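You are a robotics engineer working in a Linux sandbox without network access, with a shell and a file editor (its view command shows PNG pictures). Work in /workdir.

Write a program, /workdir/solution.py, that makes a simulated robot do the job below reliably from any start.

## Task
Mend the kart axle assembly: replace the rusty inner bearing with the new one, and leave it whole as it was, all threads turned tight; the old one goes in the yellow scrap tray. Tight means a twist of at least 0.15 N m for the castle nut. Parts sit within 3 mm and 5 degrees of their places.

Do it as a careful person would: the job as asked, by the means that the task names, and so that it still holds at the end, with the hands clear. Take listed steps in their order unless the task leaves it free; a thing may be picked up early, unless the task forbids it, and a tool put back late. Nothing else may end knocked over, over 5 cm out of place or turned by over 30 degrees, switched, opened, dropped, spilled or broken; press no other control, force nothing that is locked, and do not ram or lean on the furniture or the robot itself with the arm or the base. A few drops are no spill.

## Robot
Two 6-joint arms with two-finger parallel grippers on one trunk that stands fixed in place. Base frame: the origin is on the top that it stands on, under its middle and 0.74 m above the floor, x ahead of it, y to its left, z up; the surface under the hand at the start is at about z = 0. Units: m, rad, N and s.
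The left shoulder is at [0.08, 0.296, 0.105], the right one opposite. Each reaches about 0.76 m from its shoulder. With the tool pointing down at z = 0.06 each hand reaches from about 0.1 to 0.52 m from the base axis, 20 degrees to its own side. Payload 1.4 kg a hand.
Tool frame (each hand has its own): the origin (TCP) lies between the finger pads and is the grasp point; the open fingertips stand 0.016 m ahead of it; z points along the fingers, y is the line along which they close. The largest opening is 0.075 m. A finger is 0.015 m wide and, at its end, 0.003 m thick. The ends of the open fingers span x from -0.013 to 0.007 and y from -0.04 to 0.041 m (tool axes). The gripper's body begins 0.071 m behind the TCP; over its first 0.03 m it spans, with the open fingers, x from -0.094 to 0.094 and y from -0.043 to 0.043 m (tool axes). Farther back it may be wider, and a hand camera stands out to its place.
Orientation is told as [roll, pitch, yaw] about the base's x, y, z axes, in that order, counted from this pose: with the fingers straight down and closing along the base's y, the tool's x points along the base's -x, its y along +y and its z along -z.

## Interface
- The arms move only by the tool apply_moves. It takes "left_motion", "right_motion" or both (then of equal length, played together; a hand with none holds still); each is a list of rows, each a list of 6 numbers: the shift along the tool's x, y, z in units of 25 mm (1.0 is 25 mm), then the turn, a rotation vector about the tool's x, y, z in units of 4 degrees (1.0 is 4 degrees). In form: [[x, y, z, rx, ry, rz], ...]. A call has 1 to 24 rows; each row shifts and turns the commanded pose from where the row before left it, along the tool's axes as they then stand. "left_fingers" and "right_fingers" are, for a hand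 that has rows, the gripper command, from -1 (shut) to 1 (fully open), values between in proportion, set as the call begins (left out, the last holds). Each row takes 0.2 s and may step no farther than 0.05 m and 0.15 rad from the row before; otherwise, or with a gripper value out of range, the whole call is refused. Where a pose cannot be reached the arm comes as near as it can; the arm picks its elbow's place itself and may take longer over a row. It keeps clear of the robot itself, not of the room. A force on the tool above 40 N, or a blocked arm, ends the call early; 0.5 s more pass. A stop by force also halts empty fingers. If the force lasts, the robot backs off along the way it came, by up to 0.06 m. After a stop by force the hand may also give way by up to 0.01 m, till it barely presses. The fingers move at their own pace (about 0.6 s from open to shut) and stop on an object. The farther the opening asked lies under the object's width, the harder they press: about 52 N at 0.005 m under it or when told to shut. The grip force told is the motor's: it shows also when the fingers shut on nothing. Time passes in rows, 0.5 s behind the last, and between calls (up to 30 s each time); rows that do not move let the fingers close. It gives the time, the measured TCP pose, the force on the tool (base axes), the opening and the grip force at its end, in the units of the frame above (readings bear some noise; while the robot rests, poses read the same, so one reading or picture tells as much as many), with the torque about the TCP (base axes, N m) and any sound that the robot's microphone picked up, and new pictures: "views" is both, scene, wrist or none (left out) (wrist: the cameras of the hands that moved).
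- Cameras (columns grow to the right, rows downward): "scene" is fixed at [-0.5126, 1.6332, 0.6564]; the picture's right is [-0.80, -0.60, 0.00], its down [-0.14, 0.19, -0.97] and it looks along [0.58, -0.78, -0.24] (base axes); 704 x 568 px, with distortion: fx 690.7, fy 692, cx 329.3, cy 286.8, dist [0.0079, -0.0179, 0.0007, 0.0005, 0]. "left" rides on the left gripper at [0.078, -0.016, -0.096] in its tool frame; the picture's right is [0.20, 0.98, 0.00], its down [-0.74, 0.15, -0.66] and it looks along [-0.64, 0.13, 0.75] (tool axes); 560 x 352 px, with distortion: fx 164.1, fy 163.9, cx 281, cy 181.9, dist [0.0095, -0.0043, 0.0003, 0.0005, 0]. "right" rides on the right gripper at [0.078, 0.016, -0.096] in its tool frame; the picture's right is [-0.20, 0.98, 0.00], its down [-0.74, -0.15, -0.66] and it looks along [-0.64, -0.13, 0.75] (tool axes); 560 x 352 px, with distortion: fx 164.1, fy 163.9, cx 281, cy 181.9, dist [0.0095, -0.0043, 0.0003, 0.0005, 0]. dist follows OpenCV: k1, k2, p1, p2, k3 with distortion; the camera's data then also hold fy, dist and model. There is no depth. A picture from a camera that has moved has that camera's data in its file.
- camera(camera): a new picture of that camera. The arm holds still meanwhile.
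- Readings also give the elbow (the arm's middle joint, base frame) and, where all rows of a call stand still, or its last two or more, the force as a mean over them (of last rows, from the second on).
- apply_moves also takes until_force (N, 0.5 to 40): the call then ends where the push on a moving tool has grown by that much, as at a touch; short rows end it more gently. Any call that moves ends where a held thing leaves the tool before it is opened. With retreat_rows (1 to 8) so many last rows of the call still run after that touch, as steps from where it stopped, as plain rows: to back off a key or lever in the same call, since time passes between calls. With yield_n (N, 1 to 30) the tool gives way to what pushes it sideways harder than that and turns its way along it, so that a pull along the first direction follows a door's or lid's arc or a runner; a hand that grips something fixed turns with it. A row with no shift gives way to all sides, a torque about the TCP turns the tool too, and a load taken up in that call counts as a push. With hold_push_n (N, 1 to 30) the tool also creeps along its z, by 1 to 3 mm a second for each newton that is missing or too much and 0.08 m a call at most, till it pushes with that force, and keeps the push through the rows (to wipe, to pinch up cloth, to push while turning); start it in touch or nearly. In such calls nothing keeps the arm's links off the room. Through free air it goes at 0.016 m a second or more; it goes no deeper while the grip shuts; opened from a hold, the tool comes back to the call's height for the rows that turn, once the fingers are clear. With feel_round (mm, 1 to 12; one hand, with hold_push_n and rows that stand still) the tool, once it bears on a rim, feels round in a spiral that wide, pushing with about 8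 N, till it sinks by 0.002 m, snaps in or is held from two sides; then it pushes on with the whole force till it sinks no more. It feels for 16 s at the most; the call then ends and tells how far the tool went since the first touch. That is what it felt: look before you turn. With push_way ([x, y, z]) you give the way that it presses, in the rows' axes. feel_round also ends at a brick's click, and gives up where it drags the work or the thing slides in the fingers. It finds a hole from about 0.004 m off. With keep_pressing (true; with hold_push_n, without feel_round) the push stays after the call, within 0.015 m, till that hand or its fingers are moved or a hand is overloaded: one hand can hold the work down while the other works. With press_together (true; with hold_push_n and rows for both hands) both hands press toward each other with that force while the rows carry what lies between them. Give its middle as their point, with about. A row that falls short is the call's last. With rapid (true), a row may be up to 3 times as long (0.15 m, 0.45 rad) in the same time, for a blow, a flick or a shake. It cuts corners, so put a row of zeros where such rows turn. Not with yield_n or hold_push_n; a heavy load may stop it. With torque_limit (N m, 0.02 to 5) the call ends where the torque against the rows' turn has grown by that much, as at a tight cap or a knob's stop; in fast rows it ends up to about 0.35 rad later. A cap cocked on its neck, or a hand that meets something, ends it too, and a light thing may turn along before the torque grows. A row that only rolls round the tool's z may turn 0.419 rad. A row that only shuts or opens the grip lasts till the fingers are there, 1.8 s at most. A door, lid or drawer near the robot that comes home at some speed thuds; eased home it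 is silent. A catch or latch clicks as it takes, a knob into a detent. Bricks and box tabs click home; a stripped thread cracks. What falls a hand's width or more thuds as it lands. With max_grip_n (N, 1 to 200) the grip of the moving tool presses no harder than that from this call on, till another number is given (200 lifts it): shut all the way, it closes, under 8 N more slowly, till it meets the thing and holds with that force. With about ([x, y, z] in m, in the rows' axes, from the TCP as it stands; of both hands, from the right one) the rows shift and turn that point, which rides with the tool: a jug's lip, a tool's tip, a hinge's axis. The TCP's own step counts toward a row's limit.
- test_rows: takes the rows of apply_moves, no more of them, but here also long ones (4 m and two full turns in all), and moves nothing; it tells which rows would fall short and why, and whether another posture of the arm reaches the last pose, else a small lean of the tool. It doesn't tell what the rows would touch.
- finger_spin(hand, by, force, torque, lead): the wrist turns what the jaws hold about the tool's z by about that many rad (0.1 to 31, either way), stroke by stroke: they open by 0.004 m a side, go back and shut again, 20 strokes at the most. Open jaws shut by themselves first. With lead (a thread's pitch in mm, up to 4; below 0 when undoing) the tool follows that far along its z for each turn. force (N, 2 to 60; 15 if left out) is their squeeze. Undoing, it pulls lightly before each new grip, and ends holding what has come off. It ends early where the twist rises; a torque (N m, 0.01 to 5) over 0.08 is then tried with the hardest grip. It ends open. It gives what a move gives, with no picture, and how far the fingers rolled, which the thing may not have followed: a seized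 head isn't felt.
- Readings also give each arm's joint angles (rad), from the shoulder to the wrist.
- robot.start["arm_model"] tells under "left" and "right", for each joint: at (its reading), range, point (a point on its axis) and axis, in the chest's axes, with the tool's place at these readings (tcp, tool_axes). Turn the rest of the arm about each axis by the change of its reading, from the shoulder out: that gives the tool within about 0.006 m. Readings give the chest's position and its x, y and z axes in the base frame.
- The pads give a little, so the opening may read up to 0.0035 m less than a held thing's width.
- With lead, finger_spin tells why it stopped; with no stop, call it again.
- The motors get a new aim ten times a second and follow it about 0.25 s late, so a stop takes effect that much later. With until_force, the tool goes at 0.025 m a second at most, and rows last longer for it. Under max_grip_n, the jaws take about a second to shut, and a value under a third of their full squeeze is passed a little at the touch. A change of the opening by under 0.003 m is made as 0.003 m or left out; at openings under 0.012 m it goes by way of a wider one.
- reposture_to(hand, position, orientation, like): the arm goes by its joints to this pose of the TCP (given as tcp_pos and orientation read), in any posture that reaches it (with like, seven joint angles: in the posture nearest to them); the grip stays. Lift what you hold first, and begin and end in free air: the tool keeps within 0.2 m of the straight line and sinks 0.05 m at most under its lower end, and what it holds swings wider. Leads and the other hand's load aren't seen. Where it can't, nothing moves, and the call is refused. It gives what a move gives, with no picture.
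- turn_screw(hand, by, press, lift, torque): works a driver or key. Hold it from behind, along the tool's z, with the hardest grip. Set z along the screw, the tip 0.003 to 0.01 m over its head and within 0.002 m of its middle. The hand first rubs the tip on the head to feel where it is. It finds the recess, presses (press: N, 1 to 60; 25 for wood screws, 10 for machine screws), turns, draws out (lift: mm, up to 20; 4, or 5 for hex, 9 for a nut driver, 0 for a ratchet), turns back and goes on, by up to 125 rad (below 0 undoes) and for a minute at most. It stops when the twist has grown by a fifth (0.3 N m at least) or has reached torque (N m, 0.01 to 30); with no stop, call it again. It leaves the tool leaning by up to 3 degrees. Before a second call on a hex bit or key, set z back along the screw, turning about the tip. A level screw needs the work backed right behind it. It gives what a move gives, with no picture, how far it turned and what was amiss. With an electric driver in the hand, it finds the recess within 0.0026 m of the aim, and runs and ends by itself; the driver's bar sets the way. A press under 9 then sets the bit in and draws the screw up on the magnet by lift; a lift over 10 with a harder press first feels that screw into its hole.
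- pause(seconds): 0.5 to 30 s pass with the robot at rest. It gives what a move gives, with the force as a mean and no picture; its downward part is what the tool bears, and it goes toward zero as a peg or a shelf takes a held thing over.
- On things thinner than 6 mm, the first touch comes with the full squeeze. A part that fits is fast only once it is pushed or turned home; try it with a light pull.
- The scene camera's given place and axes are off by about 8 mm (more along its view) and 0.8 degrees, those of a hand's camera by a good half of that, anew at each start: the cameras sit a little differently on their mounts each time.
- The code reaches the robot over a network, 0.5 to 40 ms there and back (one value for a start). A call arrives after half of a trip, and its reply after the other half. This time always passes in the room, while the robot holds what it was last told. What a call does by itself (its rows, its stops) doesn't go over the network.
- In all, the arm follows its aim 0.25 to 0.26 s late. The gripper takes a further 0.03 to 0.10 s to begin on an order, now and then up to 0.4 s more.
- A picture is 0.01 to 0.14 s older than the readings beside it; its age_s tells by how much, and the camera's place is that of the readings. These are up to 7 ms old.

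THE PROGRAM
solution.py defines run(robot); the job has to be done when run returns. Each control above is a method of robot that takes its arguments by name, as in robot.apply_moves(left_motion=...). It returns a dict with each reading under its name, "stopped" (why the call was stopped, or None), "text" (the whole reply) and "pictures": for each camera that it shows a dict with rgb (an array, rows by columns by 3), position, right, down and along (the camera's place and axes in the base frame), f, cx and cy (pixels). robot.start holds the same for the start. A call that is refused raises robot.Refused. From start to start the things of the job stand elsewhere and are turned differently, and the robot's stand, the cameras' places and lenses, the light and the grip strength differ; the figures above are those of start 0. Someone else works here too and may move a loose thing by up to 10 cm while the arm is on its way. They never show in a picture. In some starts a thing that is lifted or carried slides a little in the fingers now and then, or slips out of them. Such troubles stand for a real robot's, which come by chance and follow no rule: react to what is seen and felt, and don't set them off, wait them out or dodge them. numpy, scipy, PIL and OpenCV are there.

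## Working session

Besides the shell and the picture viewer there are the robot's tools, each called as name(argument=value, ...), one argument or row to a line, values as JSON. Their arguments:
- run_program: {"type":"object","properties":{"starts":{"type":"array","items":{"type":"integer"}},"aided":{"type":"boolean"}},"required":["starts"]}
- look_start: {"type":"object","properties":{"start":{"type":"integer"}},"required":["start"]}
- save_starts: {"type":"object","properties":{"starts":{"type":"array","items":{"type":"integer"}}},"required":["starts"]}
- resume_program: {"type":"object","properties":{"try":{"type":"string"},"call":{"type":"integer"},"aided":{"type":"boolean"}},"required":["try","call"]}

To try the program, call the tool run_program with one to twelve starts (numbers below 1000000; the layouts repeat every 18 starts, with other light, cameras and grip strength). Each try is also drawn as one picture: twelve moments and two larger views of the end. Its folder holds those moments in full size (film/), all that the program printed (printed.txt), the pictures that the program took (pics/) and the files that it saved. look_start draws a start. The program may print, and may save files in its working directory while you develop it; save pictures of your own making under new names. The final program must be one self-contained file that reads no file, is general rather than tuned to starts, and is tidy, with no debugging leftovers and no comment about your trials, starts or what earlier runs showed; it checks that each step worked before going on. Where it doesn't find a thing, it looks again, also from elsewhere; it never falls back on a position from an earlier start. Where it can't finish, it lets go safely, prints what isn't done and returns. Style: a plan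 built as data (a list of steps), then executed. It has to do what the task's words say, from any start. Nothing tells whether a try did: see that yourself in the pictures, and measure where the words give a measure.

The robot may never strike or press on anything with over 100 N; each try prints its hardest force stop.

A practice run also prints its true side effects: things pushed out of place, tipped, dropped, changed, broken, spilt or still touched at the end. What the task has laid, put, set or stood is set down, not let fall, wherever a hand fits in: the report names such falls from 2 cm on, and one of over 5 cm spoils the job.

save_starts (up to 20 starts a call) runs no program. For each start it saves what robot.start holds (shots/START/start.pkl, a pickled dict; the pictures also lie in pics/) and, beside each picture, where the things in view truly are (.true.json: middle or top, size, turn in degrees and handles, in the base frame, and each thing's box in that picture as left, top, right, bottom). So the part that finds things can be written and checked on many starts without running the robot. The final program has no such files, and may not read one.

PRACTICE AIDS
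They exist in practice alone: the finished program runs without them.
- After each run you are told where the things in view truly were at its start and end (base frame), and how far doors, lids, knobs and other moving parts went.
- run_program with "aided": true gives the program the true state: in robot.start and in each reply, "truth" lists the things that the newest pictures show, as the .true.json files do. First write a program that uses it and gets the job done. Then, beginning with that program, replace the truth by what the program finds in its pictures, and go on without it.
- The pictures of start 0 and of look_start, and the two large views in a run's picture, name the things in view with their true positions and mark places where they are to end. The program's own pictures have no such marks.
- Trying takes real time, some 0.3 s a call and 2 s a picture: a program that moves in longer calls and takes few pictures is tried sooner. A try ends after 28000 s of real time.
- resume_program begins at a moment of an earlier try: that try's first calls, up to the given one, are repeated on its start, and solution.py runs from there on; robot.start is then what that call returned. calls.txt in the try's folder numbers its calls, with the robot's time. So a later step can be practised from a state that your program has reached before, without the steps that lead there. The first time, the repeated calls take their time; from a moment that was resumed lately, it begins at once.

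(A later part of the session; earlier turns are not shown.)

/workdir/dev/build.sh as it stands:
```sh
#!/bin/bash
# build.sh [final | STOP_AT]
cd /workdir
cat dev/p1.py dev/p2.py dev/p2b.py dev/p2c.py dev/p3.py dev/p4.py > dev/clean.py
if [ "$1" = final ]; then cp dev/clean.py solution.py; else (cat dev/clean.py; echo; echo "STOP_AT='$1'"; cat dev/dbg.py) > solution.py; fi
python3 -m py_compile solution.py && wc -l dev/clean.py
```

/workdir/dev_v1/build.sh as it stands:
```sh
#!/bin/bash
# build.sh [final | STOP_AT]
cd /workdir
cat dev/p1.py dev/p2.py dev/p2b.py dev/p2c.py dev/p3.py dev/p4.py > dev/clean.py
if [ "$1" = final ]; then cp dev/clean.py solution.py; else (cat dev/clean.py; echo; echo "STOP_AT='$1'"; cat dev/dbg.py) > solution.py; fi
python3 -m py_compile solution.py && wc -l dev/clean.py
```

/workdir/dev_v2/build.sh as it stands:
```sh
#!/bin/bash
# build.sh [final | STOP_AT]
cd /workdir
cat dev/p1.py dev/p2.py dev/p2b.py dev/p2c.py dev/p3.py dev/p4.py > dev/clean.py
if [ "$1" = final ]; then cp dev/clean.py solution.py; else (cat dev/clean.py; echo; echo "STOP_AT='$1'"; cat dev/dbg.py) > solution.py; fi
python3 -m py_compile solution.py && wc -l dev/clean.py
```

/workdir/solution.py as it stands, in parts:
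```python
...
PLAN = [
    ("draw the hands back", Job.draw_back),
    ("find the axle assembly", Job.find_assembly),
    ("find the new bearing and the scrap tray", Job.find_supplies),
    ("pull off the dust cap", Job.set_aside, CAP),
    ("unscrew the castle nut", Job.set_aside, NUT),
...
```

```bash
cd /workdir && dev/build.sh final && cmp solution.py dev/clean.py && diff dev/final_a.py solution.py; grep -n -i -E "truth|dbg|debug|open\(|pickle|trial|STOP_AT" solution.py; head -40 solution.py; cp solution.py dev/final_b.py
```

```text
1727 dev/clean.py
840c840
<             if self.load and self.width < self.load.part.width / 2:
---
>             if self.load and self.width < 0.7 * self.load.part.width:
1193c1193
<             if not at_axle:
---
>             if not (at_axle and self.feels_on_axle(part)):
import math
from collections import defaultdict
from contextlib import suppress
from dataclasses import dataclass
from functools import cached_property
from itertools import product

import cv2
import numpy as np
from scipy.ndimage import binary_opening, distance_transform_edt, gaussian_filter1d, maximum_filter1d
from scipy.spatial.transform import Rotation

ORIGIN = np.zeros(3)
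UP = np.array([0.0, 0.0, 1.0])
FLAT = np.eye(3)[:2]
DOWN = np.diag([-1.0, 1.0, -1.0])
JOINTS = [0, 1, 3, 4, 5, 6]
OPEN = 0.075
TIP = 0.016


class Mishap(Exception):
    """A step went wrong."""


class Lost(Mishap):
    """A part is not to be had at the place where it was last known to be."""

    def __init__(self, part, place):
        super().__init__(f"the {part.name} is lost or out of reach")
        self.part, self.place = part, place


# ---------------------------------------------------------------- geometry

def spin(vector):
    return cv2.Rodrigues(np.asarray(vector, float))[0]


def turn_of(matrix):
```

```bash
cd /workdir && cat dev/p1.py
```

```text
import math
from collections import defaultdict
from contextlib import suppress
from dataclasses import dataclass
from functools import cached_property
from itertools import product

import cv2
import numpy as np
from scipy.ndimage import binary_opening, distance_transform_edt, gaussian_filter1d, maximum_filter1d
from scipy.spatial.transform import Rotation

ORIGIN = np.zeros(3)
UP = np.array([0.0, 0.0, 1.0])
FLAT = np.eye(3)[:2]
DOWN = np.diag([-1.0, 1.0, -1.0])
JOINTS = [0, 1, 3, 4, 5, 6]
OPEN = 0.075
TIP = 0.016


class Mishap(Exception):
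    """A step went wrong."""


class Lost(Mishap):
    """A part is not to be had at the place where it was last known to be."""

    def __init__(self, part, place):
        super().__init__(f"the {part.name} is lost or out of reach")
        self.part, self.place = part, place


# ---------------------------------------------------------------- geometry

def spin(vector):
    return cv2.Rodrigues(np.asarray(vector, float))[0]


def turn_of(matrix):
    return Rotation.from_matrix(matrix).as_rotvec()


def heading(yaw):
    return np.array([math.cos(yaw), math.sin(yaw), 0.0])


def bearing(vector):
    return math.atan2(vector[1], vector[0])


def circle(radius, z, count):
    angles = np.arange(count) * 2 * math.pi / count
    return np.c_[radius * np.cos(angles), radius * np.sin(angles), np.full(count, z)]


def at(xy, z):
    return np.array([xy[0], xy[1], z])


def unit(vectors):
    return vectors / (np.linalg.norm(vectors, axis=-1, keepdims=True) + 1e-12)


def aim(yaw, lean=0.0):
    """Tool axes with level jaws and the fingers leaning from straight down toward the heading yaw."""
    return spin([0, 0, yaw]) @ spin([0, -lean, 0]) @ DOWN


def attitude(pose):
    """The yaw and the lean of a tool's pose."""
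    yaw = math.atan2(-pose.R[0, 1], pose.R[1, 1])
    return yaw, math.atan2(pose.R[:, 2] @ heading(yaw), -pose.R[2, 2])


def overlap(points, drums, margin):
    """How far points have to rise to clear upright drums (x, y, radius, bottom, top)."""
    drums = np.array(drums)
    near = np.linalg.norm(points[:, None, :2] - drums[:, :2], axis=2) < drums[:, 2] + margin
    return max(0.0, np.max(near * (drums[:, 4] + margin - points[:, 2:])))


class Pose:
    """A rigid transform."""

    def __init__(self, p=(0, 0, 0), R=None):
        self.p = np.array(p, float)
        self.R = np.eye(3) if R is None else R

    def __mul__(self, other):
        return Pose(self.p + self.R @ other.p, self.R @ other.R)

    def __call__(self, points):
        return self.p + np.asarray(points) @ self.R.T

    def inverse(self):
        return Pose(-self.R.T @ self.p, self.R.T)

    def shifted(self, step):
        return Pose(self.p + step, self.R)

    def nudged(self, x):
        return Pose(self.p + x[:3], spin(x[3:6]) @ self.R)

    def minus(self, other):
        return np.r_[self.p - other.p, turn_of(self.R @ other.R.T)]


class Chain:
    """Kinematics of one arm, as its motors read it."""

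    def __init__(self, start, side):
        model, chest = start["arm_model"][side], np.array(start["chest position"])
        self.rest = np.array(model["at"])[JOINTS]
        self.limits = np.array(model["range"])[JOINTS]
        self.points = np.array(model["point"])[JOINTS] + chest
        self.axes = unit(np.array(model["axis"])[JOINTS])
        self.tool = Pose(model["tcp"] + chest, Rotation.from_matrix(np.transpose(model["tool_axes"])).as_matrix())

    def forward(self, q):
        """The tool's pose, and a point and the direction of each joint's axis."""
        frame, points, axes = Pose(), [], []
        for point, axis, angle in zip(self.points, self.axes, q - self.rest):
            points.append(frame(point))
            axes.append(frame.R @ axis)
            R = spin(axis * angle)
            frame = frame * Pose(point - R @ point, R)
        return frame * self.tool, np.array(points), np.array(axes)

    def solve(self, pose):
        """Joint angles for a pose, and the room left to the nearest limit (below 0: out of reach)."""
        flat = pose.p - self.points[0]
        q = np.array([math.atan2(flat[1], flat[0]) * self.axes[0, 2], 0.3, 1.6, 1.1, 1.57, 0.0])
        for _ in range(40):
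            tool, points, axes = self.forward(q)
            error = pose.minus(tool) * [1, 1, 1, 0.3, 0.3, 0.3]
            if np.abs(error).max() < 2e-5:
                room = np.minimum(q - self.limits[:, 0], self.limits[:, 1] - q)
                return q, min(room.min(), q[2] - 0.45)
            jac = np.vstack([np.cross(axes, tool.p - points).T, 0.3 * axes.T])
            step = np.linalg.solve(jac.T @ jac + 1e-5 * np.eye(6), jac.T @ error)
            q = q + step * min(1.0, 0.5 / np.abs(step).max())
        return q, -1.0


# ---------------------------------------------------------------- pictures

# Ranges of the three tones of View.tones.
COLOURS = {"grey": [(-0.25, -0.06), (0.07, 0.28), (-1.0, 2)], "black": [(-0.22, 0.02), (-0.04, 0.25), (-4, -0.35)],
           "red": [(0.22, 2), (-0.06, 0.4), (-4, 0.3)], "blue": [(-2, -0.15), (0.28, 3), (-4, 1)],
           "brass": [(-0.1, 0.36), (-3, -0.25), (-4, 1)], "rust": [(0.08, 1), (-0.7, -0.02), (-4, -0.5)],
           "yellow": [(-0.1, 0.3), (-3, -0.42), (-4, 1)], "wood": [(-0.06, 0.09), (-0.14, 0.07), (-1.0, 0.6)]}


class View:
    """A picture with its lens and the pose of its camera."""

    def __init__(self, picture):
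        self.image = np.asarray(picture["rgb"], np.float32)
        axes = np.transpose([picture["right"], picture["down"], picture["along"]])
        self.pose = Pose(picture["position"], Rotation.from_matrix(axes).as_matrix())
        self.K = np.array([[picture["f"], 0, picture["cx"]], [0, picture.get("fy", picture["f"]), picture["cy"]], [0, 0, 1.0]])
        self.dist = np.array(picture.get("dist", np.zeros(5)), float)
        self.blocked = np.zeros(self.image.shape[:2], np.uint8)
        self.known_slopes = {}

    @cached_property
    def tones(self):
        """Per pixel the logarithms of red over green, blue over green and green, each less that of the table."""
        red, green, blue = np.moveaxis(np.log(cv2.GaussianBlur(self.image, (0, 0), 0.6) + 8), -1, 0)
        tones = np.dstack([red - green, blue - green, green])
        wood = (red - blue > 0.1) & (red - blue < 0.7) & (np.abs(red + blue - 2 * green) < 0.2) & (green > np.median(green) - 0.3)
        return tones - np.median(tones[wood | ~wood.any()], axis=0)

    def coloured(self, colour):
        """The mask of one of the COLOURS."""
        low, high = np.transpose(COLOURS[colour])
        return (((self.tones > low) & (self.tones < high)).all(2) & (self.blocked == 0)).astype(np.float32)

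    def slopes(self, weights):
        """Products of the tones' slopes (uu, uv, vv), summed with these weights."""
        if weights not in self.known_slopes:
            du, dv = np.gradient(self.tones * np.float32(weights), axis=(1, 0))
            self.known_slopes[weights] = np.dstack([(du * du).sum(2), (du * dv).sum(2), (dv * dv).sum(2)])
        return self.known_slopes[weights]

    def project(self, points, pose=None):
        pose = pose or self.pose
        local = (np.asarray(points) - pose.p) @ pose.R
        x, y = np.moveaxis(local[..., :2] / np.maximum(local[..., 2:], 1e-3), -1, 0)
        k1, k2, p1, p2, k3 = self.dist
        r2 = np.minimum(x * x + y * y, 5.0)
        gain = 1 + r2 * (k1 + r2 * (k2 + r2 * k3))
        u = x * gain + 2 * p1 * x * y + p2 * (r2 + 2 * x * x)
        v = y * gain + p1 * (r2 + 2 * y * y) + 2 * p2 * x * y
        return np.stack([u * self.K[0, 0] + self.K[0, 2], v * self.K[1, 1] + self.K[1, 2]], -1)

    def rays(self, pixels):
        flat = cv2.undistortPoints(np.asarray(pixels, float).reshape(-1, 1, 2), self.K, self.dist).reshape(-1, 2)
        return unit(np.c_[flat, np.ones(len(flat))] @ self.pose.R.T)

    def on_level(self, pixels, z):
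        rays = self.rays(pixels)
        return self.pose.p + rays * ((z - self.pose.p[2]) / np.minimum(rays[:, 2], -1e-3))[:, None]

    def sample(self, image, pixels):
        grid = np.asarray(pixels, np.float32)
        return cv2.remap(image, grid[..., 0], grid[..., 1], cv2.INTER_LINEAR, borderMode=cv2.BORDER_REPLICATE)

    def shows(self, pixels):
        """Which pixels lie in the picture and are not covered by the hand or its load."""
        size = np.array(self.image.shape[1::-1])
        u, v = np.moveaxis(np.clip(np.round(pixels), 0, size - 1).astype(int), -1, 0)
        return ((pixels > 3) & (pixels < size - 4)).all(-1) & (self.blocked[v, u] == 0)

    def block(self, points, pose=None, margin=3):
        """Marks the outline of a convex body as covered."""
        hull = cv2.convexHull(np.clip(self.project(points, pose), -2000, 2000).round().astype(np.int32))
        cv2.fillConvexPoly(self.blocked, hull, 1)
        cv2.polylines(self.blocked, [hull], True, 1, 2 * margin)

    def normals(self, points, tangents, pose=None):
        pixels = self.project(points, pose)
        along = unit(self.project(points + tangents * 1e-4, pose) - pixels)
        return pixels, along[..., ::-1] * [1, -1]

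    def edges(self, points, tangents, colours, reach, pose=None):
        """Seeks each model point's edge along its normal; colours weigh the change (all zero: any change)."""
        pixels, normals = self.normals(points, tangents, pose)
        steps = np.arange(-reach - 3, reach + 3.01, 0.5)
        line = pixels[:, None] + normals[:, None] * steps[:, None]
        along = normals[:, None, ::-1] * [1, -1]
        profile = sum(self.sample(self.image, line + k * along) for k in (-1, 0, 1)) / 3
        slope = 2 * gaussian_filter1d(profile, 1.4, axis=1, order=1)
        colours = np.broadcast_to(colours, (len(points), 3))
        change = np.where(colours.any(1)[:, None], (slope * colours[:, None]).sum(2), np.linalg.norm(slope, axis=2) / 1.7)
        peak = (change[:, 6:-6] * np.exp(-0.5 * (steps[6:-6] / reach) ** 2)).argmax(1) + 6
        row = np.arange(len(points))
        for _ in range(2):
            peak += (change[row, peak + 1] > change[row, peak]).astype(int) - (change[row, peak - 1] > change[row, peak])
        before, top, after = change[row, peak - 1], change[row, peak], change[row, peak + 1]
        offset = steps[peak] + 0.25 * (before - after) / np.minimum(before - 2 * top + after, -1e-6)
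        strength = top * ((top >= before) & (top >= after) & self.shows(pixels))
        return pixels + normals * np.clip(offset, -reach - 2, reach + 2)[:, None], normals, strength

    def best_shift(self, points, tangents, colours, reach, pose=None, blur=2.0):
        """The shift of the whole outline, in pixels, that lays it best on the picture's edges."""
        pixels, normals = self.normals(points, tangents, pose)
        smooth = cv2.GaussianBlur(self.image, (0, 0), blur)
        slopes = [np.pad(g * (self.blocked == 0)[..., None], ((2 * reach,) * 2, (2 * reach,) * 2, (0, 0)))
                  for g in np.gradient(smooth, axis=(1, 0))]
        score = np.zeros((2 * reach + 1,) * 2)
        for (u, v), normal, colour in zip(pixels.round().astype(int) + reach, normals, np.broadcast_to(colours, (len(points), 3))):
            du, dv = (s[max(v, 0):v + 2 * reach + 1, max(u, 0):u + 2 * reach + 1] for s in slopes)
            if min(u, v) >= 0 and du.shape[:2] == score.shape:
                score += np.clip((du * normal[0] + dv * normal[1]) @ colour, -5, 6)
        return np.array(np.unravel_index(score.argmax(), score.shape))[::-1] - reach


def hidden(eye, points, drums, pad=0.002):
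    """Which points lie behind one of the drums."""
    result = np.zeros(len(points), bool)
    sight = eye - points
    rise = np.where(np.abs(sight[:, 2]) < 1e-9, 1e-9, sight[:, 2])
    for x, y, radius, bottom, top in drums:
        a, b = (bottom - pad - points[:, 2]) / rise, (top + pad - points[:, 2]) / rise
        first, last = np.maximum(np.minimum(a, b), 0), np.minimum(np.maximum(a, b), 1)
        offset = points[:, :2] - [x, y]
        nearest = -(offset * sight[:, :2]).sum(1) / ((sight[:, :2] ** 2).sum(1) + 1e-12)
        nearest = np.clip(nearest, first, np.maximum(first, last))
        result |= (last > first) & (np.linalg.norm(offset + sight[:, :2] * nearest[:, None], axis=1) < radius + pad)
    return result


def settle(misfit, x, spread, width, rounds=4):
    """Robust least squares of pixel misfits, with a prior on x about zero (spread: its covariance)."""
    prior = np.linalg.inv(spread)
    for _ in range(rounds):
        residual = misfit(x)
        jac = np.transpose([(misfit(x + 1e-5 * step) - residual) / 1e-5 for step in np.eye(len(x))]).reshape(-1, len(x))
        weight = 1 / (1 + (residual / width) ** 2) / max(width, 0.5) ** 2
        information, pull = jac.T @ (jac * weight[:, None]), -jac.T @ (weight * residual)
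        goal = information @ x + pull
        x = np.linalg.solve(information + prior, goal)
    return x, information, goal
```

```bash
cd /workdir && cat dev/p2.py
```

```text
# ---------------------------------------------------------------- known shapes

PLATE_HALF, PLATE_BOTTOM, PLATE_TOP = 0.0614, 0.0027, 0.0073
FLANGE_RADIUS, FLANGE_BOTTOM, FLANGE_TOP, STUD_CIRCLE = 0.05, 0.0466, 0.0497, 0.037
AXLE_TIP, THREAD, PITCH = 0.125, 0.009, 0.0015
AXLE = [(0, 0, 0.021, 0, 0.036), (0, 0, 0.01, 0.036, AXLE_TIP)]
TO_WOOD, FROM_RED, TO_LIGHT, ANY = (1, 0, -0.5), (-1, 1.25, 0), (0.34, 0.33, 0.33), (0, 0, 0)

# A finger's corners in tool axes, y counted outward from its pad.
FINGER = np.array([[-0.0599, 0.0032, -0.045], [-0.0066, 0, 0.0144], [0.0065, 0, 0.016], [0.0065, 0.0026, 0.016],
                   [0.0065, 0.0074, -0.0107], [0.0065, 0.0206, -0.042], [0.0065, 0.003, -0.062], [0.0065, 0.026, -0.062],
                   [-0.06, 0.024, -0.062]])
FINGER_EDGES = [(0, 1, 14), (1, 2, 2), (2, 3, 1), (3, 4, 8), (4, 5, 10)]
PALM = np.mgrid[-0.07:0.011:2j, -0.075:0.075:2j, -0.1:-0.054:2j].reshape(3, -1).T
RAIL = np.mgrid[-0.06:0.011:5j, -0.055:0.055:7j, -0.07:-0.058:2j].reshape(3, -1).T
BODY = np.mgrid[-0.094:0.094:11j, -0.043:0.043:6j, -0.1:-0.071:2j].reshape(3, -1).T
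CAMERA = np.mgrid[0.06:0.1:3j, -0.04:0.04:5j, -0.13:-0.085:3j].reshape(3, -1).T


def finger(sign, width):
    return (FINGER + [0, width / 2, 0]) * [1, sign, 1]


def grasp(point, tips, yaw, lean):
    """The tool's pose with its pads over a point and the fingertips at a height."""
    rise = TIP * math.cos(lean) + 0.0065 * math.sin(lean)
    return Pose(at(point, tips + rise) - heading(yaw) * (0.013 * math.sin(lean) - 0.002), aim(yaw, lean))


def hand_points(pose, width):
    """Points all over the gripper."""
    edges = [np.linspace(*finger(sign, width)[[a, b]], 7) for sign in (-1, 1) for a, b in ((0, 1), (2, 6), (3, 5), (5, 7), (7, 8))]
    return pose(np.vstack(edges + [RAIL, BODY, CAMERA]))


def finger_outline(width, eye):
    points, tangents = [], []
    for sign in (-1, 1):
        corners = finger(sign, width)
        inner_face_seen = sign * eye[1] < width / 2 - 0.005
        for a, b, count in FINGER_EDGES[0 if inner_face_seen else 2:]:
            points += [corners[a] + (corners[b] - corners[a]) * u for u in np.linspace(0, 1, count + 2)[1:-1]]
            tangents += [sign * unit(corners[b] - corners[a])] * count
    return np.array(points), np.array(tangents)


def stand_outline(eye, turn, drums, with_flange):
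    """The visible outline of the base plate and, while the hub is on, of its flange."""
    points, tangents = [], []
    for side in range(4):
        out, along = heading(turn + side * math.pi / 2), heading(turn + (side + 1) * math.pi / 2)
        z = PLATE_BOTTOM if eye @ out > PLATE_HALF else PLATE_TOP
        points += [(out + along * u) * PLATE_HALF + UP * z for u in np.linspace(-0.92, 0.92, 24)]
        tangents += [-along] * 24
    colours = [TO_WOOD] * len(points)
    seen = ~hidden(eye, np.array(points), drums, 0.004)
    if with_flange:
        ring = [heading(a) for a in np.linspace(0, 2 * math.pi, 60, endpoint=False)]
        rim = [out * FLANGE_RADIUS + UP * (FLANGE_BOTTOM if eye @ out > FLANGE_RADIUS else FLANGE_TOP) for out in ring]
        seen = np.r_[seen, ~hidden(eye, np.array(rim), [d for d in drums if d[2] < 0.04])]
        points, tangents, colours = points + rim, tangents + [np.cross(out, UP) for out in ring], colours + [FROM_RED] * 60
    return np.array(points)[seen], np.array(tangents)[seen], np.array(colours)[seen]


# ---------------------------------------------------------------- calibration

class Calibration:
    """Where an arm truly is in the frame of the axle's base plate, learnt from its camera's pictures.

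    The unknowns are joint offsets, the camera's seat, the arm's foot, the tool's seat, sag, and the play of the first joint.
    """

    OFFSET, SEAT, FOOT, TOOL, SAG, PLAY = slice(0, 6), slice(6, 12), slice(12, 18), slice(18, 21), slice(21, 24), 24
    SPREAD = np.r_[[0.04] * 6, [0.006] * 3, [0.007] * 3, 0.025, 0.025, 0.012, 0.008, 0.008, 0.05, [0.0015] * 3, [0.02, 0.03, 0.02], 0.0005]
    MEAN = np.r_[np.zeros(21), 0.006, 0.018, 0.0, -0.0021]
    LOOSE = np.radians([0.08, 0.05, 0.05, 0.06, 0.08, 0.1])

    def __init__(self, chain, origin):
        self.chain, self.origin = chain, Pose(origin)
        self.x = self.MEAN.copy()
        self.covariance = np.diag(self.SPREAD ** 2)
        self.seat_fit = np.zeros((6, 6)), np.zeros(6)
        self.sightings = []

    def frames(self, q, play, x=None, slack=0.0):
        """The map from the read tool pose to the true one, and the joints' true axes."""
        x = self.x if x is None else x
        read, points, _ = self.chain.forward(q)
        lever = (read.p - 0.1 * read.R[:, 2] - points[1:4])[:, :2] @ unit((points[3] - points[0])[:2])
        angles = q + x[self.OFFSET] + slack
        angles[1:4] += x[self.SAG] * (lever - [0.25, 0.25, 0.0]) / 0.25
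        angles[0] += x[self.PLAY] * play
        true, points, axes = self.chain.forward(angles)
        foot = self.origin * Pose(self.chain.points[0] + x[self.FOOT][:3], spin(x[self.FOOT][3:])) * Pose(-self.chain.points[0])
        return foot * true * Pose(x[self.TOOL]) * read.inverse(), foot(points), axes @ foot.R.T

    def seat(self, given, x=None):
        """The camera's true pose in tool axes."""
        return given.nudged((self.x if x is None else x)[self.SEAT])

    def camera(self, shot, x=None):
        """The camera's pose for a picture and how it moves with each joint."""
        mapping, points, axes = self.frames(shot["q"], shot["play"], x)
        pose = mapping * shot["tool"] * self.seat(shot["seat"], x)
        return pose, np.vstack([np.cross(axes, pose.p - points).T, axes.T])

    def linearised(self, shot):
        pose, by_joint = self.camera(shot)
        by_x = np.transpose([self.camera(shot, self.x + 1e-5 * step)[0].minus(pose) / 1e-5 for step in np.eye(len(self.x))])
        return pose, by_x, by_joint

    def expect(self, shot):
        pose, by_x, by_joint = self.linearised(shot)
        return pose, by_x @ self.covariance @ by_x.T + (by_joint * self.LOOSE ** 2) @ by_joint.T

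    def learn(self, shot=None):
        """Takes in a measured camera pose; returns the joint slack that this picture alone calls for."""
        if shot:
            self.sightings.append(shot)
        slack = np.zeros(6)
        early = len(self.sightings) <= 8
        for _ in range(2 if early else 1):
            information = np.diag(self.SPREAD ** -2.0)
            goal = information @ self.MEAN
            information[self.SEAT, self.SEAT] += self.seat_fit[0]
            goal[self.SEAT] += self.seat_fit[1]
            for seen in self.sightings:
                if early or "terms" not in seen:
                    pose, by_x, by_joint = self.linearised(seen)
                    loose = (by_joint * self.LOOSE ** 2) @ by_joint.T
                    damp = np.linalg.inv(np.eye(6) + seen["information"] @ loose)
                    pull = damp @ (seen["goal"] - seen["information"] @ (pose.minus(seen["about"]) - by_x @ self.x))
                    seen["terms"] = by_x, by_joint, damp @ seen["information"], pull
                by_x, _, weight, pull = seen["terms"]
                information += by_x.T @ weight @ by_x
                goal += by_x.T @ pull
            self.covariance = np.linalg.inv(information)
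            self.x = self.covariance @ goal
        if shot:
            by_x, by_joint, weight, pull = shot["terms"]
            slack = self.LOOSE ** 2 * (by_joint.T @ (pull - weight @ by_x @ self.x))
        return slack


def without_last(information, goal, spread):
    """Drops the last unknown, the blur's widening of edges, from a fit."""
    share = information[:-1, -1] / (information[-1, -1] + spread ** -2)
    return information[:-1, :-1] - np.outer(share, information[-1, :-1]), goal[:-1] - share * goal[-1]


def fit_seat(shots):
    """Fits the camera's seat to the fingers' outline in pictures (view, given seat, opening)."""
    view, given, width = shots[0]
    spread = np.diag(np.r_[Calibration.SPREAD[Calibration.SEAT], 0.2] ** 2)
    best = None
    for depth in (-0.01, 0.0, 0.01):
        pose = given.shifted(given.R[:, 2] * depth)
        shift = view.best_shift(*finger_outline(width, pose.p), np.array(TO_LIGHT), 24, pose)
        x = np.r_[pose.p - given.p - given.R[:, :2] @ shift * 0.115 / view.K[0, 0], np.zeros(4)]
        for reach in (6, 4, 3, 2, 2):
            found = []
            for picture, seat, opening in shots:
                points, tangents = finger_outline(opening, seat.p + x[:3])
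                pixels, normals, strength = picture.edges(points, tangents, TO_LIGHT, reach, seat.nudged(x))
                found.append((picture, seat, points[strength > 4], pixels[strength > 4], normals[strength > 4], len(points)))

            def misfit(x):
                return np.concatenate([((v.project(p, s.nudged(x)) - m) * n).sum(1) + 0.25 + x[6] for v, s, p, m, n, _ in found])

            x, information, goal = settle(misfit, x, spread, 0.2 * reach)
        share = (np.abs(misfit(x)) < 0.6).sum() / sum(f[-1] for f in found)
        if best is None or share > best[0]:
            best = share, without_last(information, goal, 0.2)
    return best


def fit_stand(view, expected, spread, outline):
    """Fits the camera's pose to the base plate; gives the share of the outline that was found, and the fit."""
    x = np.zeros(7)
    jac = np.transpose([(view.project(UP * 0.02, expected.nudged(1e-5 * s)) - view.project(UP * 0.02, expected)) / 1e-5 for s in np.eye(6)])
    doubt = math.sqrt(np.trace(jac @ spread @ jac.T))
    if doubt > 2 and len(outline(expected.p)[0]):
        shift = view.best_shift(*outline(expected.p), int(min(50, 6 + 3 * doubt)), expected)
        x[:6] = spread @ jac.T @ np.linalg.solve(jac @ spread @ jac.T, shift)
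    prior = np.diag(np.r_[np.full(3, 0.0005), np.full(3, 0.001), 0.15] ** 2)
    prior[:6, :6] += spread
    for reach in (8, 5, 3, 2, 2) if doubt > 2 else (4, 2, 2):
        pose = expected.nudged(x)
        points, tangents, colours = outline(pose.p)
        count = view.shows(view.project(points, pose)).sum() if len(points) else 0
        if count < 20:
            return 0.0, None
        pixels, normals, strength = view.edges(points, tangents, colours, reach, pose)
        points, pixels, normals = (a[strength > 3.5] for a in (points, pixels, normals))

        def misfit(x):
            return ((view.project(points, expected.nudged(x)) - pixels) * normals).sum(1) + 0.25 + x[6]

        x, information, goal = settle(misfit, x, prior, 0.18 * reach)
    return (np.abs(misfit(x)) < 0.6).sum() / count, without_last(information, goal, 0.15)
```

```bash
cd /workdir && python3 - <<'E'
p='dev/p1.py'
s=open(p).read()
doc='''"""Replaces the rusty inner bearing of a kart axle assembly.

Each hand is measured against the axle's base plate with its own camera, and all places are in that plate's frame.
PLAN, at the end, lists the steps. A step that goes wrong is begun again, after a search for any part that was lost.
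"""
'''
if not s.startswith('"""'):
    open(p,'w').write(doc+s)
E
dev/build.sh final && cp solution.py dev/final_b.py && head -8 solution.py
```

```text
1732 dev/clean.py
"""Replaces the rusty inner bearing of a kart axle assembly.

Each hand is measured against the axle's base plate with its own camera, and all places are in that plate's frame.
PLAN, at the end, lists the steps. A step that goes wrong is begun again, after a search for any part that was lost.
"""
import math
from collections import defaultdict
from contextlib import suppress
```

run_program(
  starts=[112,113,114,115,116,117,118,119,120,121,122,123],
)

```text
start 112: the program ran to its end; ended at 786 s after 635 calls; force stops 0; side effects: none; picture: runs/038_start112/film.png
truly, at the start (base frame, m): new bearing middle [0.351, -0.28, 0.006], turned -118.0 degrees; kart hub middle [0.315, -0.07, 0.066], turned -90.0 degrees; dust cap middle [0.315, -0.07, 0.11], turned -90.0 degrees; yellow scrap tray top [0.42, 0.15, 0.004], turned -90.0 degrees; yellow scrap tray middle [0.42, 0.15, 0.014], turned -90.0 degrees; motor leaflet middle [0.647, 0.4, 0.133], turned 179.0 degrees; new spark plug middle [0.338, 0.565, 0.049], turned 180.0 degrees; reed block middle [0.272, 0.565, 0.027], turned 180.0 degrees; parts block middle [0.26, 0.565, 0.013], turned 180.0 degrees; carton leaflet middle [0.54, -0.571, 0.133], turned 0.0 degrees; small carburetor middle [0.185, 0.565, 0.064], turned 180.0 degrees; kart axle leaflet middle [0.625, -0.028, 0.133], turned -90.0 degrees; filter dish middle [0.35, 0.665, 0.006], turned 180.0 degrees; pleated filter middle [0.26, 0.665, 0.014], turned 180.0 degrees; filter cover middle [0.17, 0.655, 0.005], turned 180.0 degrees
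truly, at the end (base frame, m): bearing spacer tube middle [0.315, -0.07, 0.066], turned -91.0 degrees; kart hub middle [0.315, -0.071, 0.066], turned -90.0 degrees; flanged outer bearing middle [0.297, 0.051, 0.008], turned -25.0 degrees; axle collar middle [0.416, -0.131, 0.005], turned -107.0 degrees; castle nut middle [0.314, -0.192, 0.008], turned 172.0 degrees; dust cap middle [0.193, -0.071, 0.025], turned -72.0 degrees; rusty inner bearing middle [0.425, 0.156, 0.01], turned -81.0 degrees; yellow scrap tray top [0.42, 0.15, 0.004], turned -90.0 degrees; yellow scrap tray middle [0.42, 0.15, 0.014], turned -90.0 degrees; small carburetor middle [0.185, 0.565, 0.064], turned 180.0 degrees; new spark plug middle [0.338, 0.565, 0.049], turned 180.0 degrees; reed block middle [0.272, 0.565, 0.027], turned 180.0 degrees; parts block middle [0.26, 0.565, 0.013], turned 180.0 degrees
Stopped: the outer bearing is lost or out of reach. Not done: fit the outer bearing; fit the collar; screw the castle nut tight; press on the dust cap; take the hands clear

start 113: the program ran to its end; ended at 973 s after 730 calls; force stops 0; side effects: none; picture: runs/038_start113/film.png
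truly, at the start (base frame, m): new bearing middle [0.378, -0.106, 0.006], turned -32.0 degrees; kart hub middle [0.315, 0.03, 0.066], turned -90.0 degrees; dust cap middle [0.315, 0.03, 0.11], turned -90.0 degrees; yellow scrap tray top [0.42, 0.25, 0.004], turned -90.0 degrees; yellow scrap tray middle [0.42, 0.25, 0.014], turned -90.0 degrees; carton leaflet middle [0.54, -0.471, 0.133], turned 0.0 degrees; motor leaflet middle [0.64, 0.491, 0.133], turned 180.0 degrees; kart axle leaflet middle [0.616, 0.038, 0.133], turned -83.0 degrees; new spark plug middle [0.338, 0.665, 0.049], turned 180.0 degrees; reed block middle [0.272, 0.665, 0.027], turned 180.0 degrees; label feeder middle [0.23, -0.654, 0.038], turned 0.0 degrees; parts block middle [0.26, 0.665, 0.013], turned 180.0 degrees; small returns carton left top flap middle [0.43, -0.695, 0.01], turned to 0.0 degrees (shut 90.0, open 0.0); small carburetor middle [0.185, 0.665, 0.064], turned 180.0 degrees
truly, at the end (base frame, m): kart hub middle [0.315, 0.03, 0.066], turned -92.0 degrees; dust cap middle [0.315, 0.03, 0.11], turned -90.0 degrees; rusty inner bearing middle [0.425, 0.248, 0.01], turned -55.0 degrees; yellow scrap tray top [0.42, 0.25, 0.004], turned -90.0 degrees; yellow scrap tray middle [0.42, 0.25, 0.014], turned -90.0 degrees; carton leaflet middle [0.54, -0.471, 0.133], turned 0.0 degrees
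truly, parts that move: small returns carton left top flap turns from 90 (shut) to 0 (open) degrees: 0 at the start, 0 to 0 on the way, 0 at the end

start 114: the program ran to its end; ended at 1096 s after 878 calls; force stops 0; side effects: none; picture: runs/038_start114/film.png
truly, at the start (base frame, m): new bearing middle [0.203, -0.173, 0.006], turned 59.0 degrees; kart hub middle [0.215, -0.02, 0.066], turned -90.0 degrees; dust cap middle [0.215, -0.02, 0.11], turned -90.0 degrees; yellow scrap tray top [0.32, 0.2, 0.004], turned -90.0 degrees; yellow scrap tray middle [0.32, 0.2, 0.014], turned -90.0 degrees; motor leaflet middle [0.54, 0.441, 0.133], turned 180.0 degrees; carton leaflet middle [0.44, -0.521, 0.133], turned 0.0 degrees; kart axle leaflet middle [0.52, -0.041, 0.133], turned -98.0 degrees; new spark plug middle [0.238, 0.615, 0.049], turned 180.0 degrees; reed block middle [0.172, 0.615, 0.027], turned 180.0 degrees; parts block middle [0.16, 0.615, 0.013], turned 180.0 degrees; finned cylinder middle [0.653, 0.626, 0.026], turned -174.0 degrees; small carburetor middle [0.085, 0.615, 0.064], turned 180.0 degrees
truly, at the end (base frame, m): new bearing middle [0.215, -0.02, 0.042], turned 44.0 degrees; kart hub middle [0.215, -0.02, 0.066], turned -90.0 degrees; dust cap middle [0.215, -0.02, 0.11], turned -80.0 degrees; rusty inner bearing middle [0.322, 0.205, 0.01], turned -87.0 degrees; yellow scrap tray top [0.32, 0.2, 0.004], turned -90.0 degrees; yellow scrap tray middle [0.32, 0.2, 0.014], turned -90.0 degrees; carton leaflet middle [0.44, -0.521, 0.133], turned 0.0 degrees; motor leaflet middle [0.54, 0.441, 0.133], turned 180.0 degrees; new spark plug middle [0.238, 0.615, 0.049], turned 180.0 degrees; kart axle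 leaflet middle [0.52, -0.041, 0.133], turned -98.0 degrees

start 115: the program ran to its end; ended at 1127 s after 912 calls; force stops 0; side effects: none; picture: runs/038_start115/film.png
truly, at the start (base frame, m): new bearing middle [0.435, -0.226, 0.006], turned -22.0 degrees; kart hub middle [0.315, -0.12, 0.066], turned -90.0 degrees; dust cap middle [0.315, -0.12, 0.11], turned -90.0 degrees; yellow scrap tray top [0.42, 0.1, 0.004], turned -90.0 degrees; yellow scrap tray middle [0.42, 0.1, 0.014], turned -90.0 degrees; motor leaflet middle [0.64, 0.341, 0.133], turned 180.0 degrees; kart axle leaflet middle [0.588, -0.008, 0.133], turned -89.0 degrees; new spark plug middle [0.338, 0.515, 0.049], turned 180.0 degrees; reed block middle [0.272, 0.515, 0.027], turned 180.0 degrees; parts block middle [0.26, 0.515, 0.013], turned 180.0 degrees; carton leaflet middle [0.54, -0.621, 0.133], turned 0.0 degrees; small carburetor middle [0.185, 0.515, 0.064], turned 180.0 degrees; filter dish middle [0.35, 0.615, 0.006], turned 180.0 degrees; pleated filter middle [0.26, 0.615, 0.014], turned 180.0 degrees
truly, at the end (base frame, m): new bearing middle [0.315, -0.12, 0.042], turned 1.0 degrees; kart hub middle [0.315, -0.121, 0.066], turned -91.0 degrees; dust cap middle [0.315, -0.121, 0.11], turned -90.0 degrees; rusty inner bearing middle [0.424, 0.103, 0.01], turned -77.0 degrees; yellow scrap tray top [0.42, 0.1, 0.004], turned -90.0 degrees; small carburetor middle [0.185, 0.515, 0.064], turned 180.0 degrees; new spark plug middle [0.338, 0.515, 0.049], turned 180.0 degrees; reed block middle [0.272, 0.515, 0.027], turned 180.0 degrees; parts block middle [0.26, 0.515, 0.013], turned 180.0 degrees; yellow scrap tray middle [0.42, 0.1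, 0.014], turned -90.0 degrees

start 116: the program ran to its end; ended at 1067 s after 835 calls; force stops 0; side effects: none; picture: runs/038_start116/film.png
truly, at the start (base frame, m): new bearing middle [0.39, -0.125, 0.006], turned -106.0 degrees; kart hub middle [0.315, -0.02, 0.066], turned -90.0 degrees; dust cap middle [0.315, -0.02, 0.11], turned -90.0 degrees; yellow scrap tray top [0.42, 0.2, 0.004], turned -90.0 degrees; yellow scrap tray middle [0.42, 0.2, 0.014], turned -90.0 degrees; carton leaflet middle [0.54, -0.521, 0.133], turned 0.0 degrees; motor leaflet middle [0.64, 0.441, 0.133], turned 180.0 degrees; new spark plug middle [0.338, 0.615, 0.049], turned 180.0 degrees; reed block middle [0.272, 0.615, 0.027], turned 180.0 degrees; parts block middle [0.26, 0.615, 0.013], turned 180.0 degrees; kart axle leaflet middle [0.634, 0.016, 0.133], turned -79.0 degrees; small carburetor middle [0.185, 0.615, 0.064], turned 180.0 degrees; filter dish middle [0.35, 0.715, 0.006], turned 180.0 degrees; label feeder middle [0.23, -0.704, 0.038], turned 0.0 degrees
truly, at the end (base frame, m): new bearing middle [0.315, -0.02, 0.042], turned -86.0 degrees; bearing spacer tube middle [0.315, -0.02, 0.066], turned -88.0 degrees; kart hub middle [0.315, -0.021, 0.066], turned -89.0 degrees; dust cap middle [0.315, -0.021, 0.11], turned -90.0 degrees; rusty inner bearing middle [0.427, 0.2, 0.01], turned -54.0 degrees; yellow scrap tray top [0.42, 0.2, 0.004], turned -90.0 degrees; yellow scrap tray middle [0.42, 0.2, 0.014], turned -90.0 degrees; new spark plug middle [0.338, 0.615, 0.049], turned 180.0 degrees; small carburetor middle [0.185, 0.615, 0.064], turned 180.0 degrees; reed block middle [0.272, 0.615, 0.027], turned 180.0 degrees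; carton leaflet middle [0.54, -0.521, 0.133], turned 0.0 degrees; parts block middle [0.26, 0.615, 0.013], turned 180.0 degrees

start 117: the program ran to its end; ended at 923 s after 682 calls; force stops 0; side effects: none; picture: runs/038_start117/film.png
truly, at the start (base frame, m): new bearing middle [0.111, 0.151, 0.006], turned -5.0 degrees; kart hub middle [0.215, 0.03, 0.066], turned -90.0 degrees; dust cap middle [0.215, 0.03, 0.11], turned -90.0 degrees; yellow scrap tray top [0.32, 0.25, 0.004], turned -90.0 degrees; yellow scrap tray middle [0.32, 0.25, 0.014], turned -90.0 degrees; carton leaflet middle [0.44, -0.471, 0.133], turned 0.0 degrees; kart axle leaflet middle [0.535, 0.087, 0.133], turned -103.0 degrees; motor leaflet middle [0.54, 0.491, 0.133], turned 180.0 degrees; new spark plug middle [0.238, 0.665, 0.049], turned 180.0 degrees; reed block middle [0.172, 0.665, 0.027], turned 180.0 degrees
truly, at the end (base frame, m): kart hub middle [0.215, 0.03, 0.066], turned -91.0 degrees; dust cap middle [0.215, 0.03, 0.11], turned -90.0 degrees; rusty inner bearing middle [0.321, 0.252, 0.01], turned -40.0 degrees; yellow scrap tray top [0.32, 0.25, 0.004], turned -90.0 degrees; yellow scrap tray middle [0.32, 0.25, 0.014], turned -90.0 degrees; carton leaflet middle [0.44, -0.471, 0.133], turned 0.0 degrees; motor leaflet middle [0.54, 0.491, 0.133], turned 180.0 degrees; kart axle leaflet middle [0.535, 0.087, 0.133], turned -103.0 degrees

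start 118: the program ran to its end; ended at 936 s after 733 calls; force stops 0; side effects: none; picture: runs/038_start118/film.png
truly, at the start (base frame, m): new bearing middle [0.292, -0.249, 0.006], turned -52.0 degrees; kart hub middle [0.315, -0.07, 0.066], turned -90.0 degrees; dust cap middle [0.315, -0.07, 0.11], turned -90.0 degrees; yellow scrap tray top [0.42, 0.15, 0.004], turned -90.0 degrees; yellow scrap tray middle [0.42, 0.15, 0.014], turned -90.0 degrees; motor leaflet middle [0.643, 0.399, 0.133], turned 179.0 degrees; new spark plug middle [0.338, 0.565, 0.049], turned 180.0 degrees; reed block middle [0.272, 0.565, 0.027], turned 180.0 degrees; parts block middle [0.26, 0.565, 0.013], turned 180.0 degrees; carton leaflet middle [0.54, -0.571, 0.133], turned 0.0 degrees; kart axle leaflet middle [0.633, 0.049, 0.133], turned -105.0 degrees; small carburetor middle [0.185, 0.565, 0.064], turned 180.0 degrees; filter dish middle [0.35, 0.665, 0.006], turned 180.0 degrees; pleated filter middle [0.26, 0.665, 0.014], turned 180.0 degrees; filter cover middle [0.17, 0.655, 0.005], turned 180.0 degrees
truly, at the end (base frame, m): new bearing middle [0.315, -0.07, 0.042], turned -22.0 degrees; kart hub middle [0.315, -0.07, 0.066], turned -90.0 degrees; dust cap middle [0.315, -0.07, 0.11], turned -90.0 degrees; yellow scrap tray top [0.42, 0.15, 0.004], turned -90.0 degrees; yellow scrap tray middle [0.42, 0.15, 0.014], turned -90.0 degrees; small carburetor middle [0.185, 0.565, 0.064], turned 180.0 degrees; reed block middle [0.272, 0.565, 0.027], turned 180.0 degrees; parts block middle [0.26, 0.565, 0.013], turned 180.0 degrees

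start 119: the program ran to its end; ended at 1044 s after 858 calls; force stops 0; side effects: none; picture: runs/038_start119/film.png
truly, at the start (base frame, m): new bearing middle [0.153, -0.016, 0.006], turned -112.0 degrees; kart hub middle [0.315, 0.03, 0.066], turned -90.0 degrees; dust cap middle [0.315, 0.03, 0.11], turned -90.0 degrees; yellow scrap tray top [0.42, 0.25, 0.004], turned -90.0 degrees; yellow scrap tray middle [0.42, 0.25, 0.014], turned -90.0 degrees; carton leaflet middle [0.54, -0.471, 0.133], turned 0.0 degrees; kart axle leaflet middle [0.597, 0.044, 0.133], turned -94.0 degrees; motor leaflet middle [0.64, 0.491, 0.133], turned 180.0 degrees; new spark plug middle [0.338, 0.665, 0.049], turned 180.0 degrees; label feeder middle [0.23, -0.654, 0.038], turned 0.0 degrees; reed block middle [0.272, 0.665, 0.027], turned 180.0 degrees; parts block middle [0.26, 0.665, 0.013], turned 180.0 degrees; small returns carton left top flap middle [0.43, -0.695, 0.01], turned to 0.0 degrees (shut 90.0, open 0.0); small returns carton front top flap middle [0.465, -0.691, 0.004], turned to 0.0 degrees (shut 90.0, open 0.0); small carburetor middle [0.185, 0.665, 0.064], turned 180.0 degrees
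truly, at the end (base frame, m): kart hub middle [0.315, 0.031, 0.066], turned -90.0 degrees; dust cap middle [0.315, 0.031, 0.11], turned -90.0 degrees; rusty inner bearing middle [0.424, 0.249, 0.01], turned -53.0 degrees; yellow scrap tray top [0.42, 0.25, 0.004], turned -90.0 degrees; yellow scrap tray middle [0.42, 0.25, 0.014], turned -90.0 degrees; carton leaflet middle [0.54, -0.471, 0.133], turned 0.0 degrees
truly, parts that move: small returns carton left top flap turns from 90 (shut) to 0 (open) degrees: 0 at the start, 0 to 0 on the way, 0 at the end; small returns carton front top flap turns from 90 (shut) to 0 (open) degrees: 0 at the start, 0 to 0 on the way, 0 at the end

start 120: the program ran to its end; ended at 933 s after 707 calls; force stops 1, the hardest at 40 N; side effects: none; picture: runs/038_start120/film.png
truly, at the start (base frame, m): new bearing middle [0.349, 0.128, 0.006], turned -52.0 degrees; kart hub middle [0.215, 0.03, 0.066], turned -90.0 degrees; dust cap middle [0.215, 0.03, 0.11], turned -90.0 degrees; yellow scrap tray top [0.32, 0.25, 0.004], turned -90.0 degrees; yellow scrap tray middle [0.32, 0.25, 0.014], turned -90.0 degrees; carton leaflet middle [0.44, -0.471, 0.133], turned 0.0 degrees; kart axle leaflet middle [0.535, 0.13, 0.133], turned -82.0 degrees; motor leaflet middle [0.54, 0.491, 0.133], turned 180.0 degrees; new spark plug middle [0.238, 0.665, 0.049], turned 180.0 degrees; reed block middle [0.172, 0.665, 0.027], turned 180.0 degrees
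truly, at the end (base frame, m): kart hub middle [0.215, 0.03, 0.066], turned -90.0 degrees; dust cap middle [0.215, 0.03, 0.11], turned -90.0 degrees; rusty inner bearing middle [0.324, 0.25, 0.01], turned -40.0 degrees; yellow scrap tray middle [0.32, 0.25, 0.014], turned -90.0 degrees; carton leaflet middle [0.44, -0.471, 0.133], turned 0.0 degrees; kart axle leaflet middle [0.535, 0.13, 0.133], turned -82.0 degrees; motor leaflet middle [0.54, 0.491, 0.133], turned 180.0 degrees

start 121: the program ran to its end; ended at 926 s after 700 calls; force stops 0; side effects: none; picture: runs/038_start121/film.png
truly, at the start (base frame, m): new bearing middle [0.379, -0.145, 0.006], turned -20.0 degrees; kart hub middle [0.265, -0.02, 0.066], turned -90.0 degrees; dust cap middle [0.265, -0.02, 0.11], turned -90.0 degrees; yellow scrap tray top [0.37, 0.2, 0.004], turned -90.0 degrees; yellow scrap tray middle [0.37, 0.2, 0.014], turned -90.0 degrees; motor leaflet middle [0.59, 0.441, 0.133], turned 180.0 degrees; carton leaflet middle [0.49, -0.521, 0.133], turned 0.0 degrees; kart axle leaflet middle [0.605, 0.093, 0.133], turned -102.0 degrees; reed block middle [0.222, 0.615, 0.027], turned 180.0 degrees; parts block middle [0.21, 0.615, 0.013], turned 180.0 degrees; small carburetor middle [0.135, 0.615, 0.064], turned 180.0 degrees; filter dish middle [0.3, 0.715, 0.006], turned 180.0 degrees
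truly, at the end (base frame, m): new bearing middle [0.265, -0.02, 0.042], turned 8.0 degrees; kart hub middle [0.265, -0.02, 0.066], turned -89.0 degrees; dust cap middle [0.265, -0.02, 0.11], turned -90.0 degrees; rusty inner bearing middle [0.374, 0.206, 0.01], turned -85.0 degrees; yellow scrap tray top [0.37, 0.2, 0.004], turned -90.0 degrees; yellow scrap tray middle [0.37, 0.2, 0.014], turned -90.0 degrees; carton leaflet middle [0.49, -0.521, 0.133], turned 0.0 degrees; reed block middle [0.222, 0.615, 0.027], turned 180.0 degrees; motor leaflet middle [0.59, 0.441, 0.133], turned 180.0 degrees; small carburetor middle [0.135, 0.615, 0.064], turned 180.0 degrees; parts block middle [0.21, 0.615, 0.013], turned 180.0 degrees

start 122: the program ran to its end; ended at 945 s after 717 calls; force stops 0; side effects: none; picture: runs/038_start122/film.png
truly, at the start (base frame, m): new bearing middle [0.353, -0.287, 0.006], turned 77.0 degrees; kart hub middle [0.315, -0.12, 0.066], turned -90.0 degrees; dust cap middle [0.315, -0.12, 0.11], turned -90.0 degrees; yellow scrap tray top [0.42, 0.1, 0.004], turned -90.0 degrees; yellow scrap tray middle [0.42, 0.1, 0.014], turned -90.0 degrees; motor leaflet middle [0.64, 0.341, 0.133], turned 180.0 degrees; new spark plug middle [0.338, 0.515, 0.049], turned 180.0 degrees; kart axle leaflet middle [0.626, -0.046, 0.133], turned -98.0 degrees; reed block middle [0.272, 0.515, 0.027], turned 180.0 degrees; parts block middle [0.26, 0.515, 0.013], turned 180.0 degrees; carton leaflet middle [0.54, -0.621, 0.133], turned 0.0 degrees; filter dish middle [0.35, 0.615, 0.006], turned 180.0 degrees
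truly, at the end (base frame, m): kart hub middle [0.315, -0.12, 0.066], turned -91.0 degrees; dust cap middle [0.315, -0.12, 0.11], turned -90.0 degrees; rusty inner bearing middle [0.423, 0.105, 0.01], turned -77.0 degrees; yellow scrap tray top [0.418, 0.101, 0.004], turned -90.0 degrees; parts block middle [0.26, 0.515, 0.013], turned 180.0 degrees; yellow scrap tray middle [0.418, 0.101, 0.014], turned -90.0 degrees

start 123: the program ran to its end; ended at 1030 s after 754 calls; force stops 0; side effects: none; picture: runs/038_start123/film.png
truly, at the start (base frame, m): new bearing middle [0.283, -0.065, 0.006], turned 19.0 degrees; kart hub middle [0.265, 0.03, 0.066], turned -90.0 degrees; dust cap middle [0.265, 0.03, 0.11], turned -90.0 degrees; yellow scrap tray top [0.37, 0.25, 0.004], turned -90.0 degrees; yellow scrap tray middle [0.37, 0.25, 0.014], turned -90.0 degrees; carton leaflet middle [0.49, -0.471, 0.133], turned 0.0 degrees; kart axle leaflet middle [0.582, 0.119, 0.133], turned -89.0 degrees; motor leaflet middle [0.59, 0.491, 0.133], turned 180.0 degrees; new spark plug middle [0.288, 0.665, 0.049], turned 180.0 degrees; small returns carton front top flap middle [0.415, -0.691, 0.004], turned to 0.0 degrees (shut 90.0, open 0.0); small returns carton left top flap middle [0.38, -0.695, 0.01], turned to 0.0 degrees (shut 90.0, open 0.0); reed block middle [0.222, 0.665, 0.027], turned 180.0 degrees; label feeder middle [0.18, -0.654, 0.038], turned 0.0 degrees; parts block middle [0.21, 0.665, 0.013], turned 180.0 degrees; small returns carton back top flap middle [0.565, -0.691, 0.013], turned to 0.0 degrees (shut 90.0, open 0.0)
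truly, at the end (base frame, m): kart hub middle [0.265, 0.029, 0.066], turned -91.0 degrees; dust cap middle [0.265, 0.029, 0.11], turned -90.0 degrees; rusty inner bearing middle [0.376, 0.249, 0.01], turned -54.0 degrees; yellow scrap tray top [0.373, 0.25, 0.004], turned -90.0 degrees; yellow scrap tray middle [0.373, 0.25, 0.014], turned -90.0 degrees; carton leaflet middle [0.49, -0.471, 0.133], turned 0.0 degrees; kart axle leaflet middle [0.582, 0.119, 0.133], turned -89.0 degrees
truly, parts that move: small returns carton front top flap turns from 90 (shut) to 0 (open) degrees: 0 at the start, 0 to 0 on the way, 0 at the end; small returns carton left top flap turns from 90 (shut) to 0 (open) degrees: 0 at the start, 0 to 0 on the way, 0 at the end; small returns carton back top flap turns from 90 (shut) to 0 (open) degrees: 0 at the start, 0 to 0 on the way, 0 at the end
```

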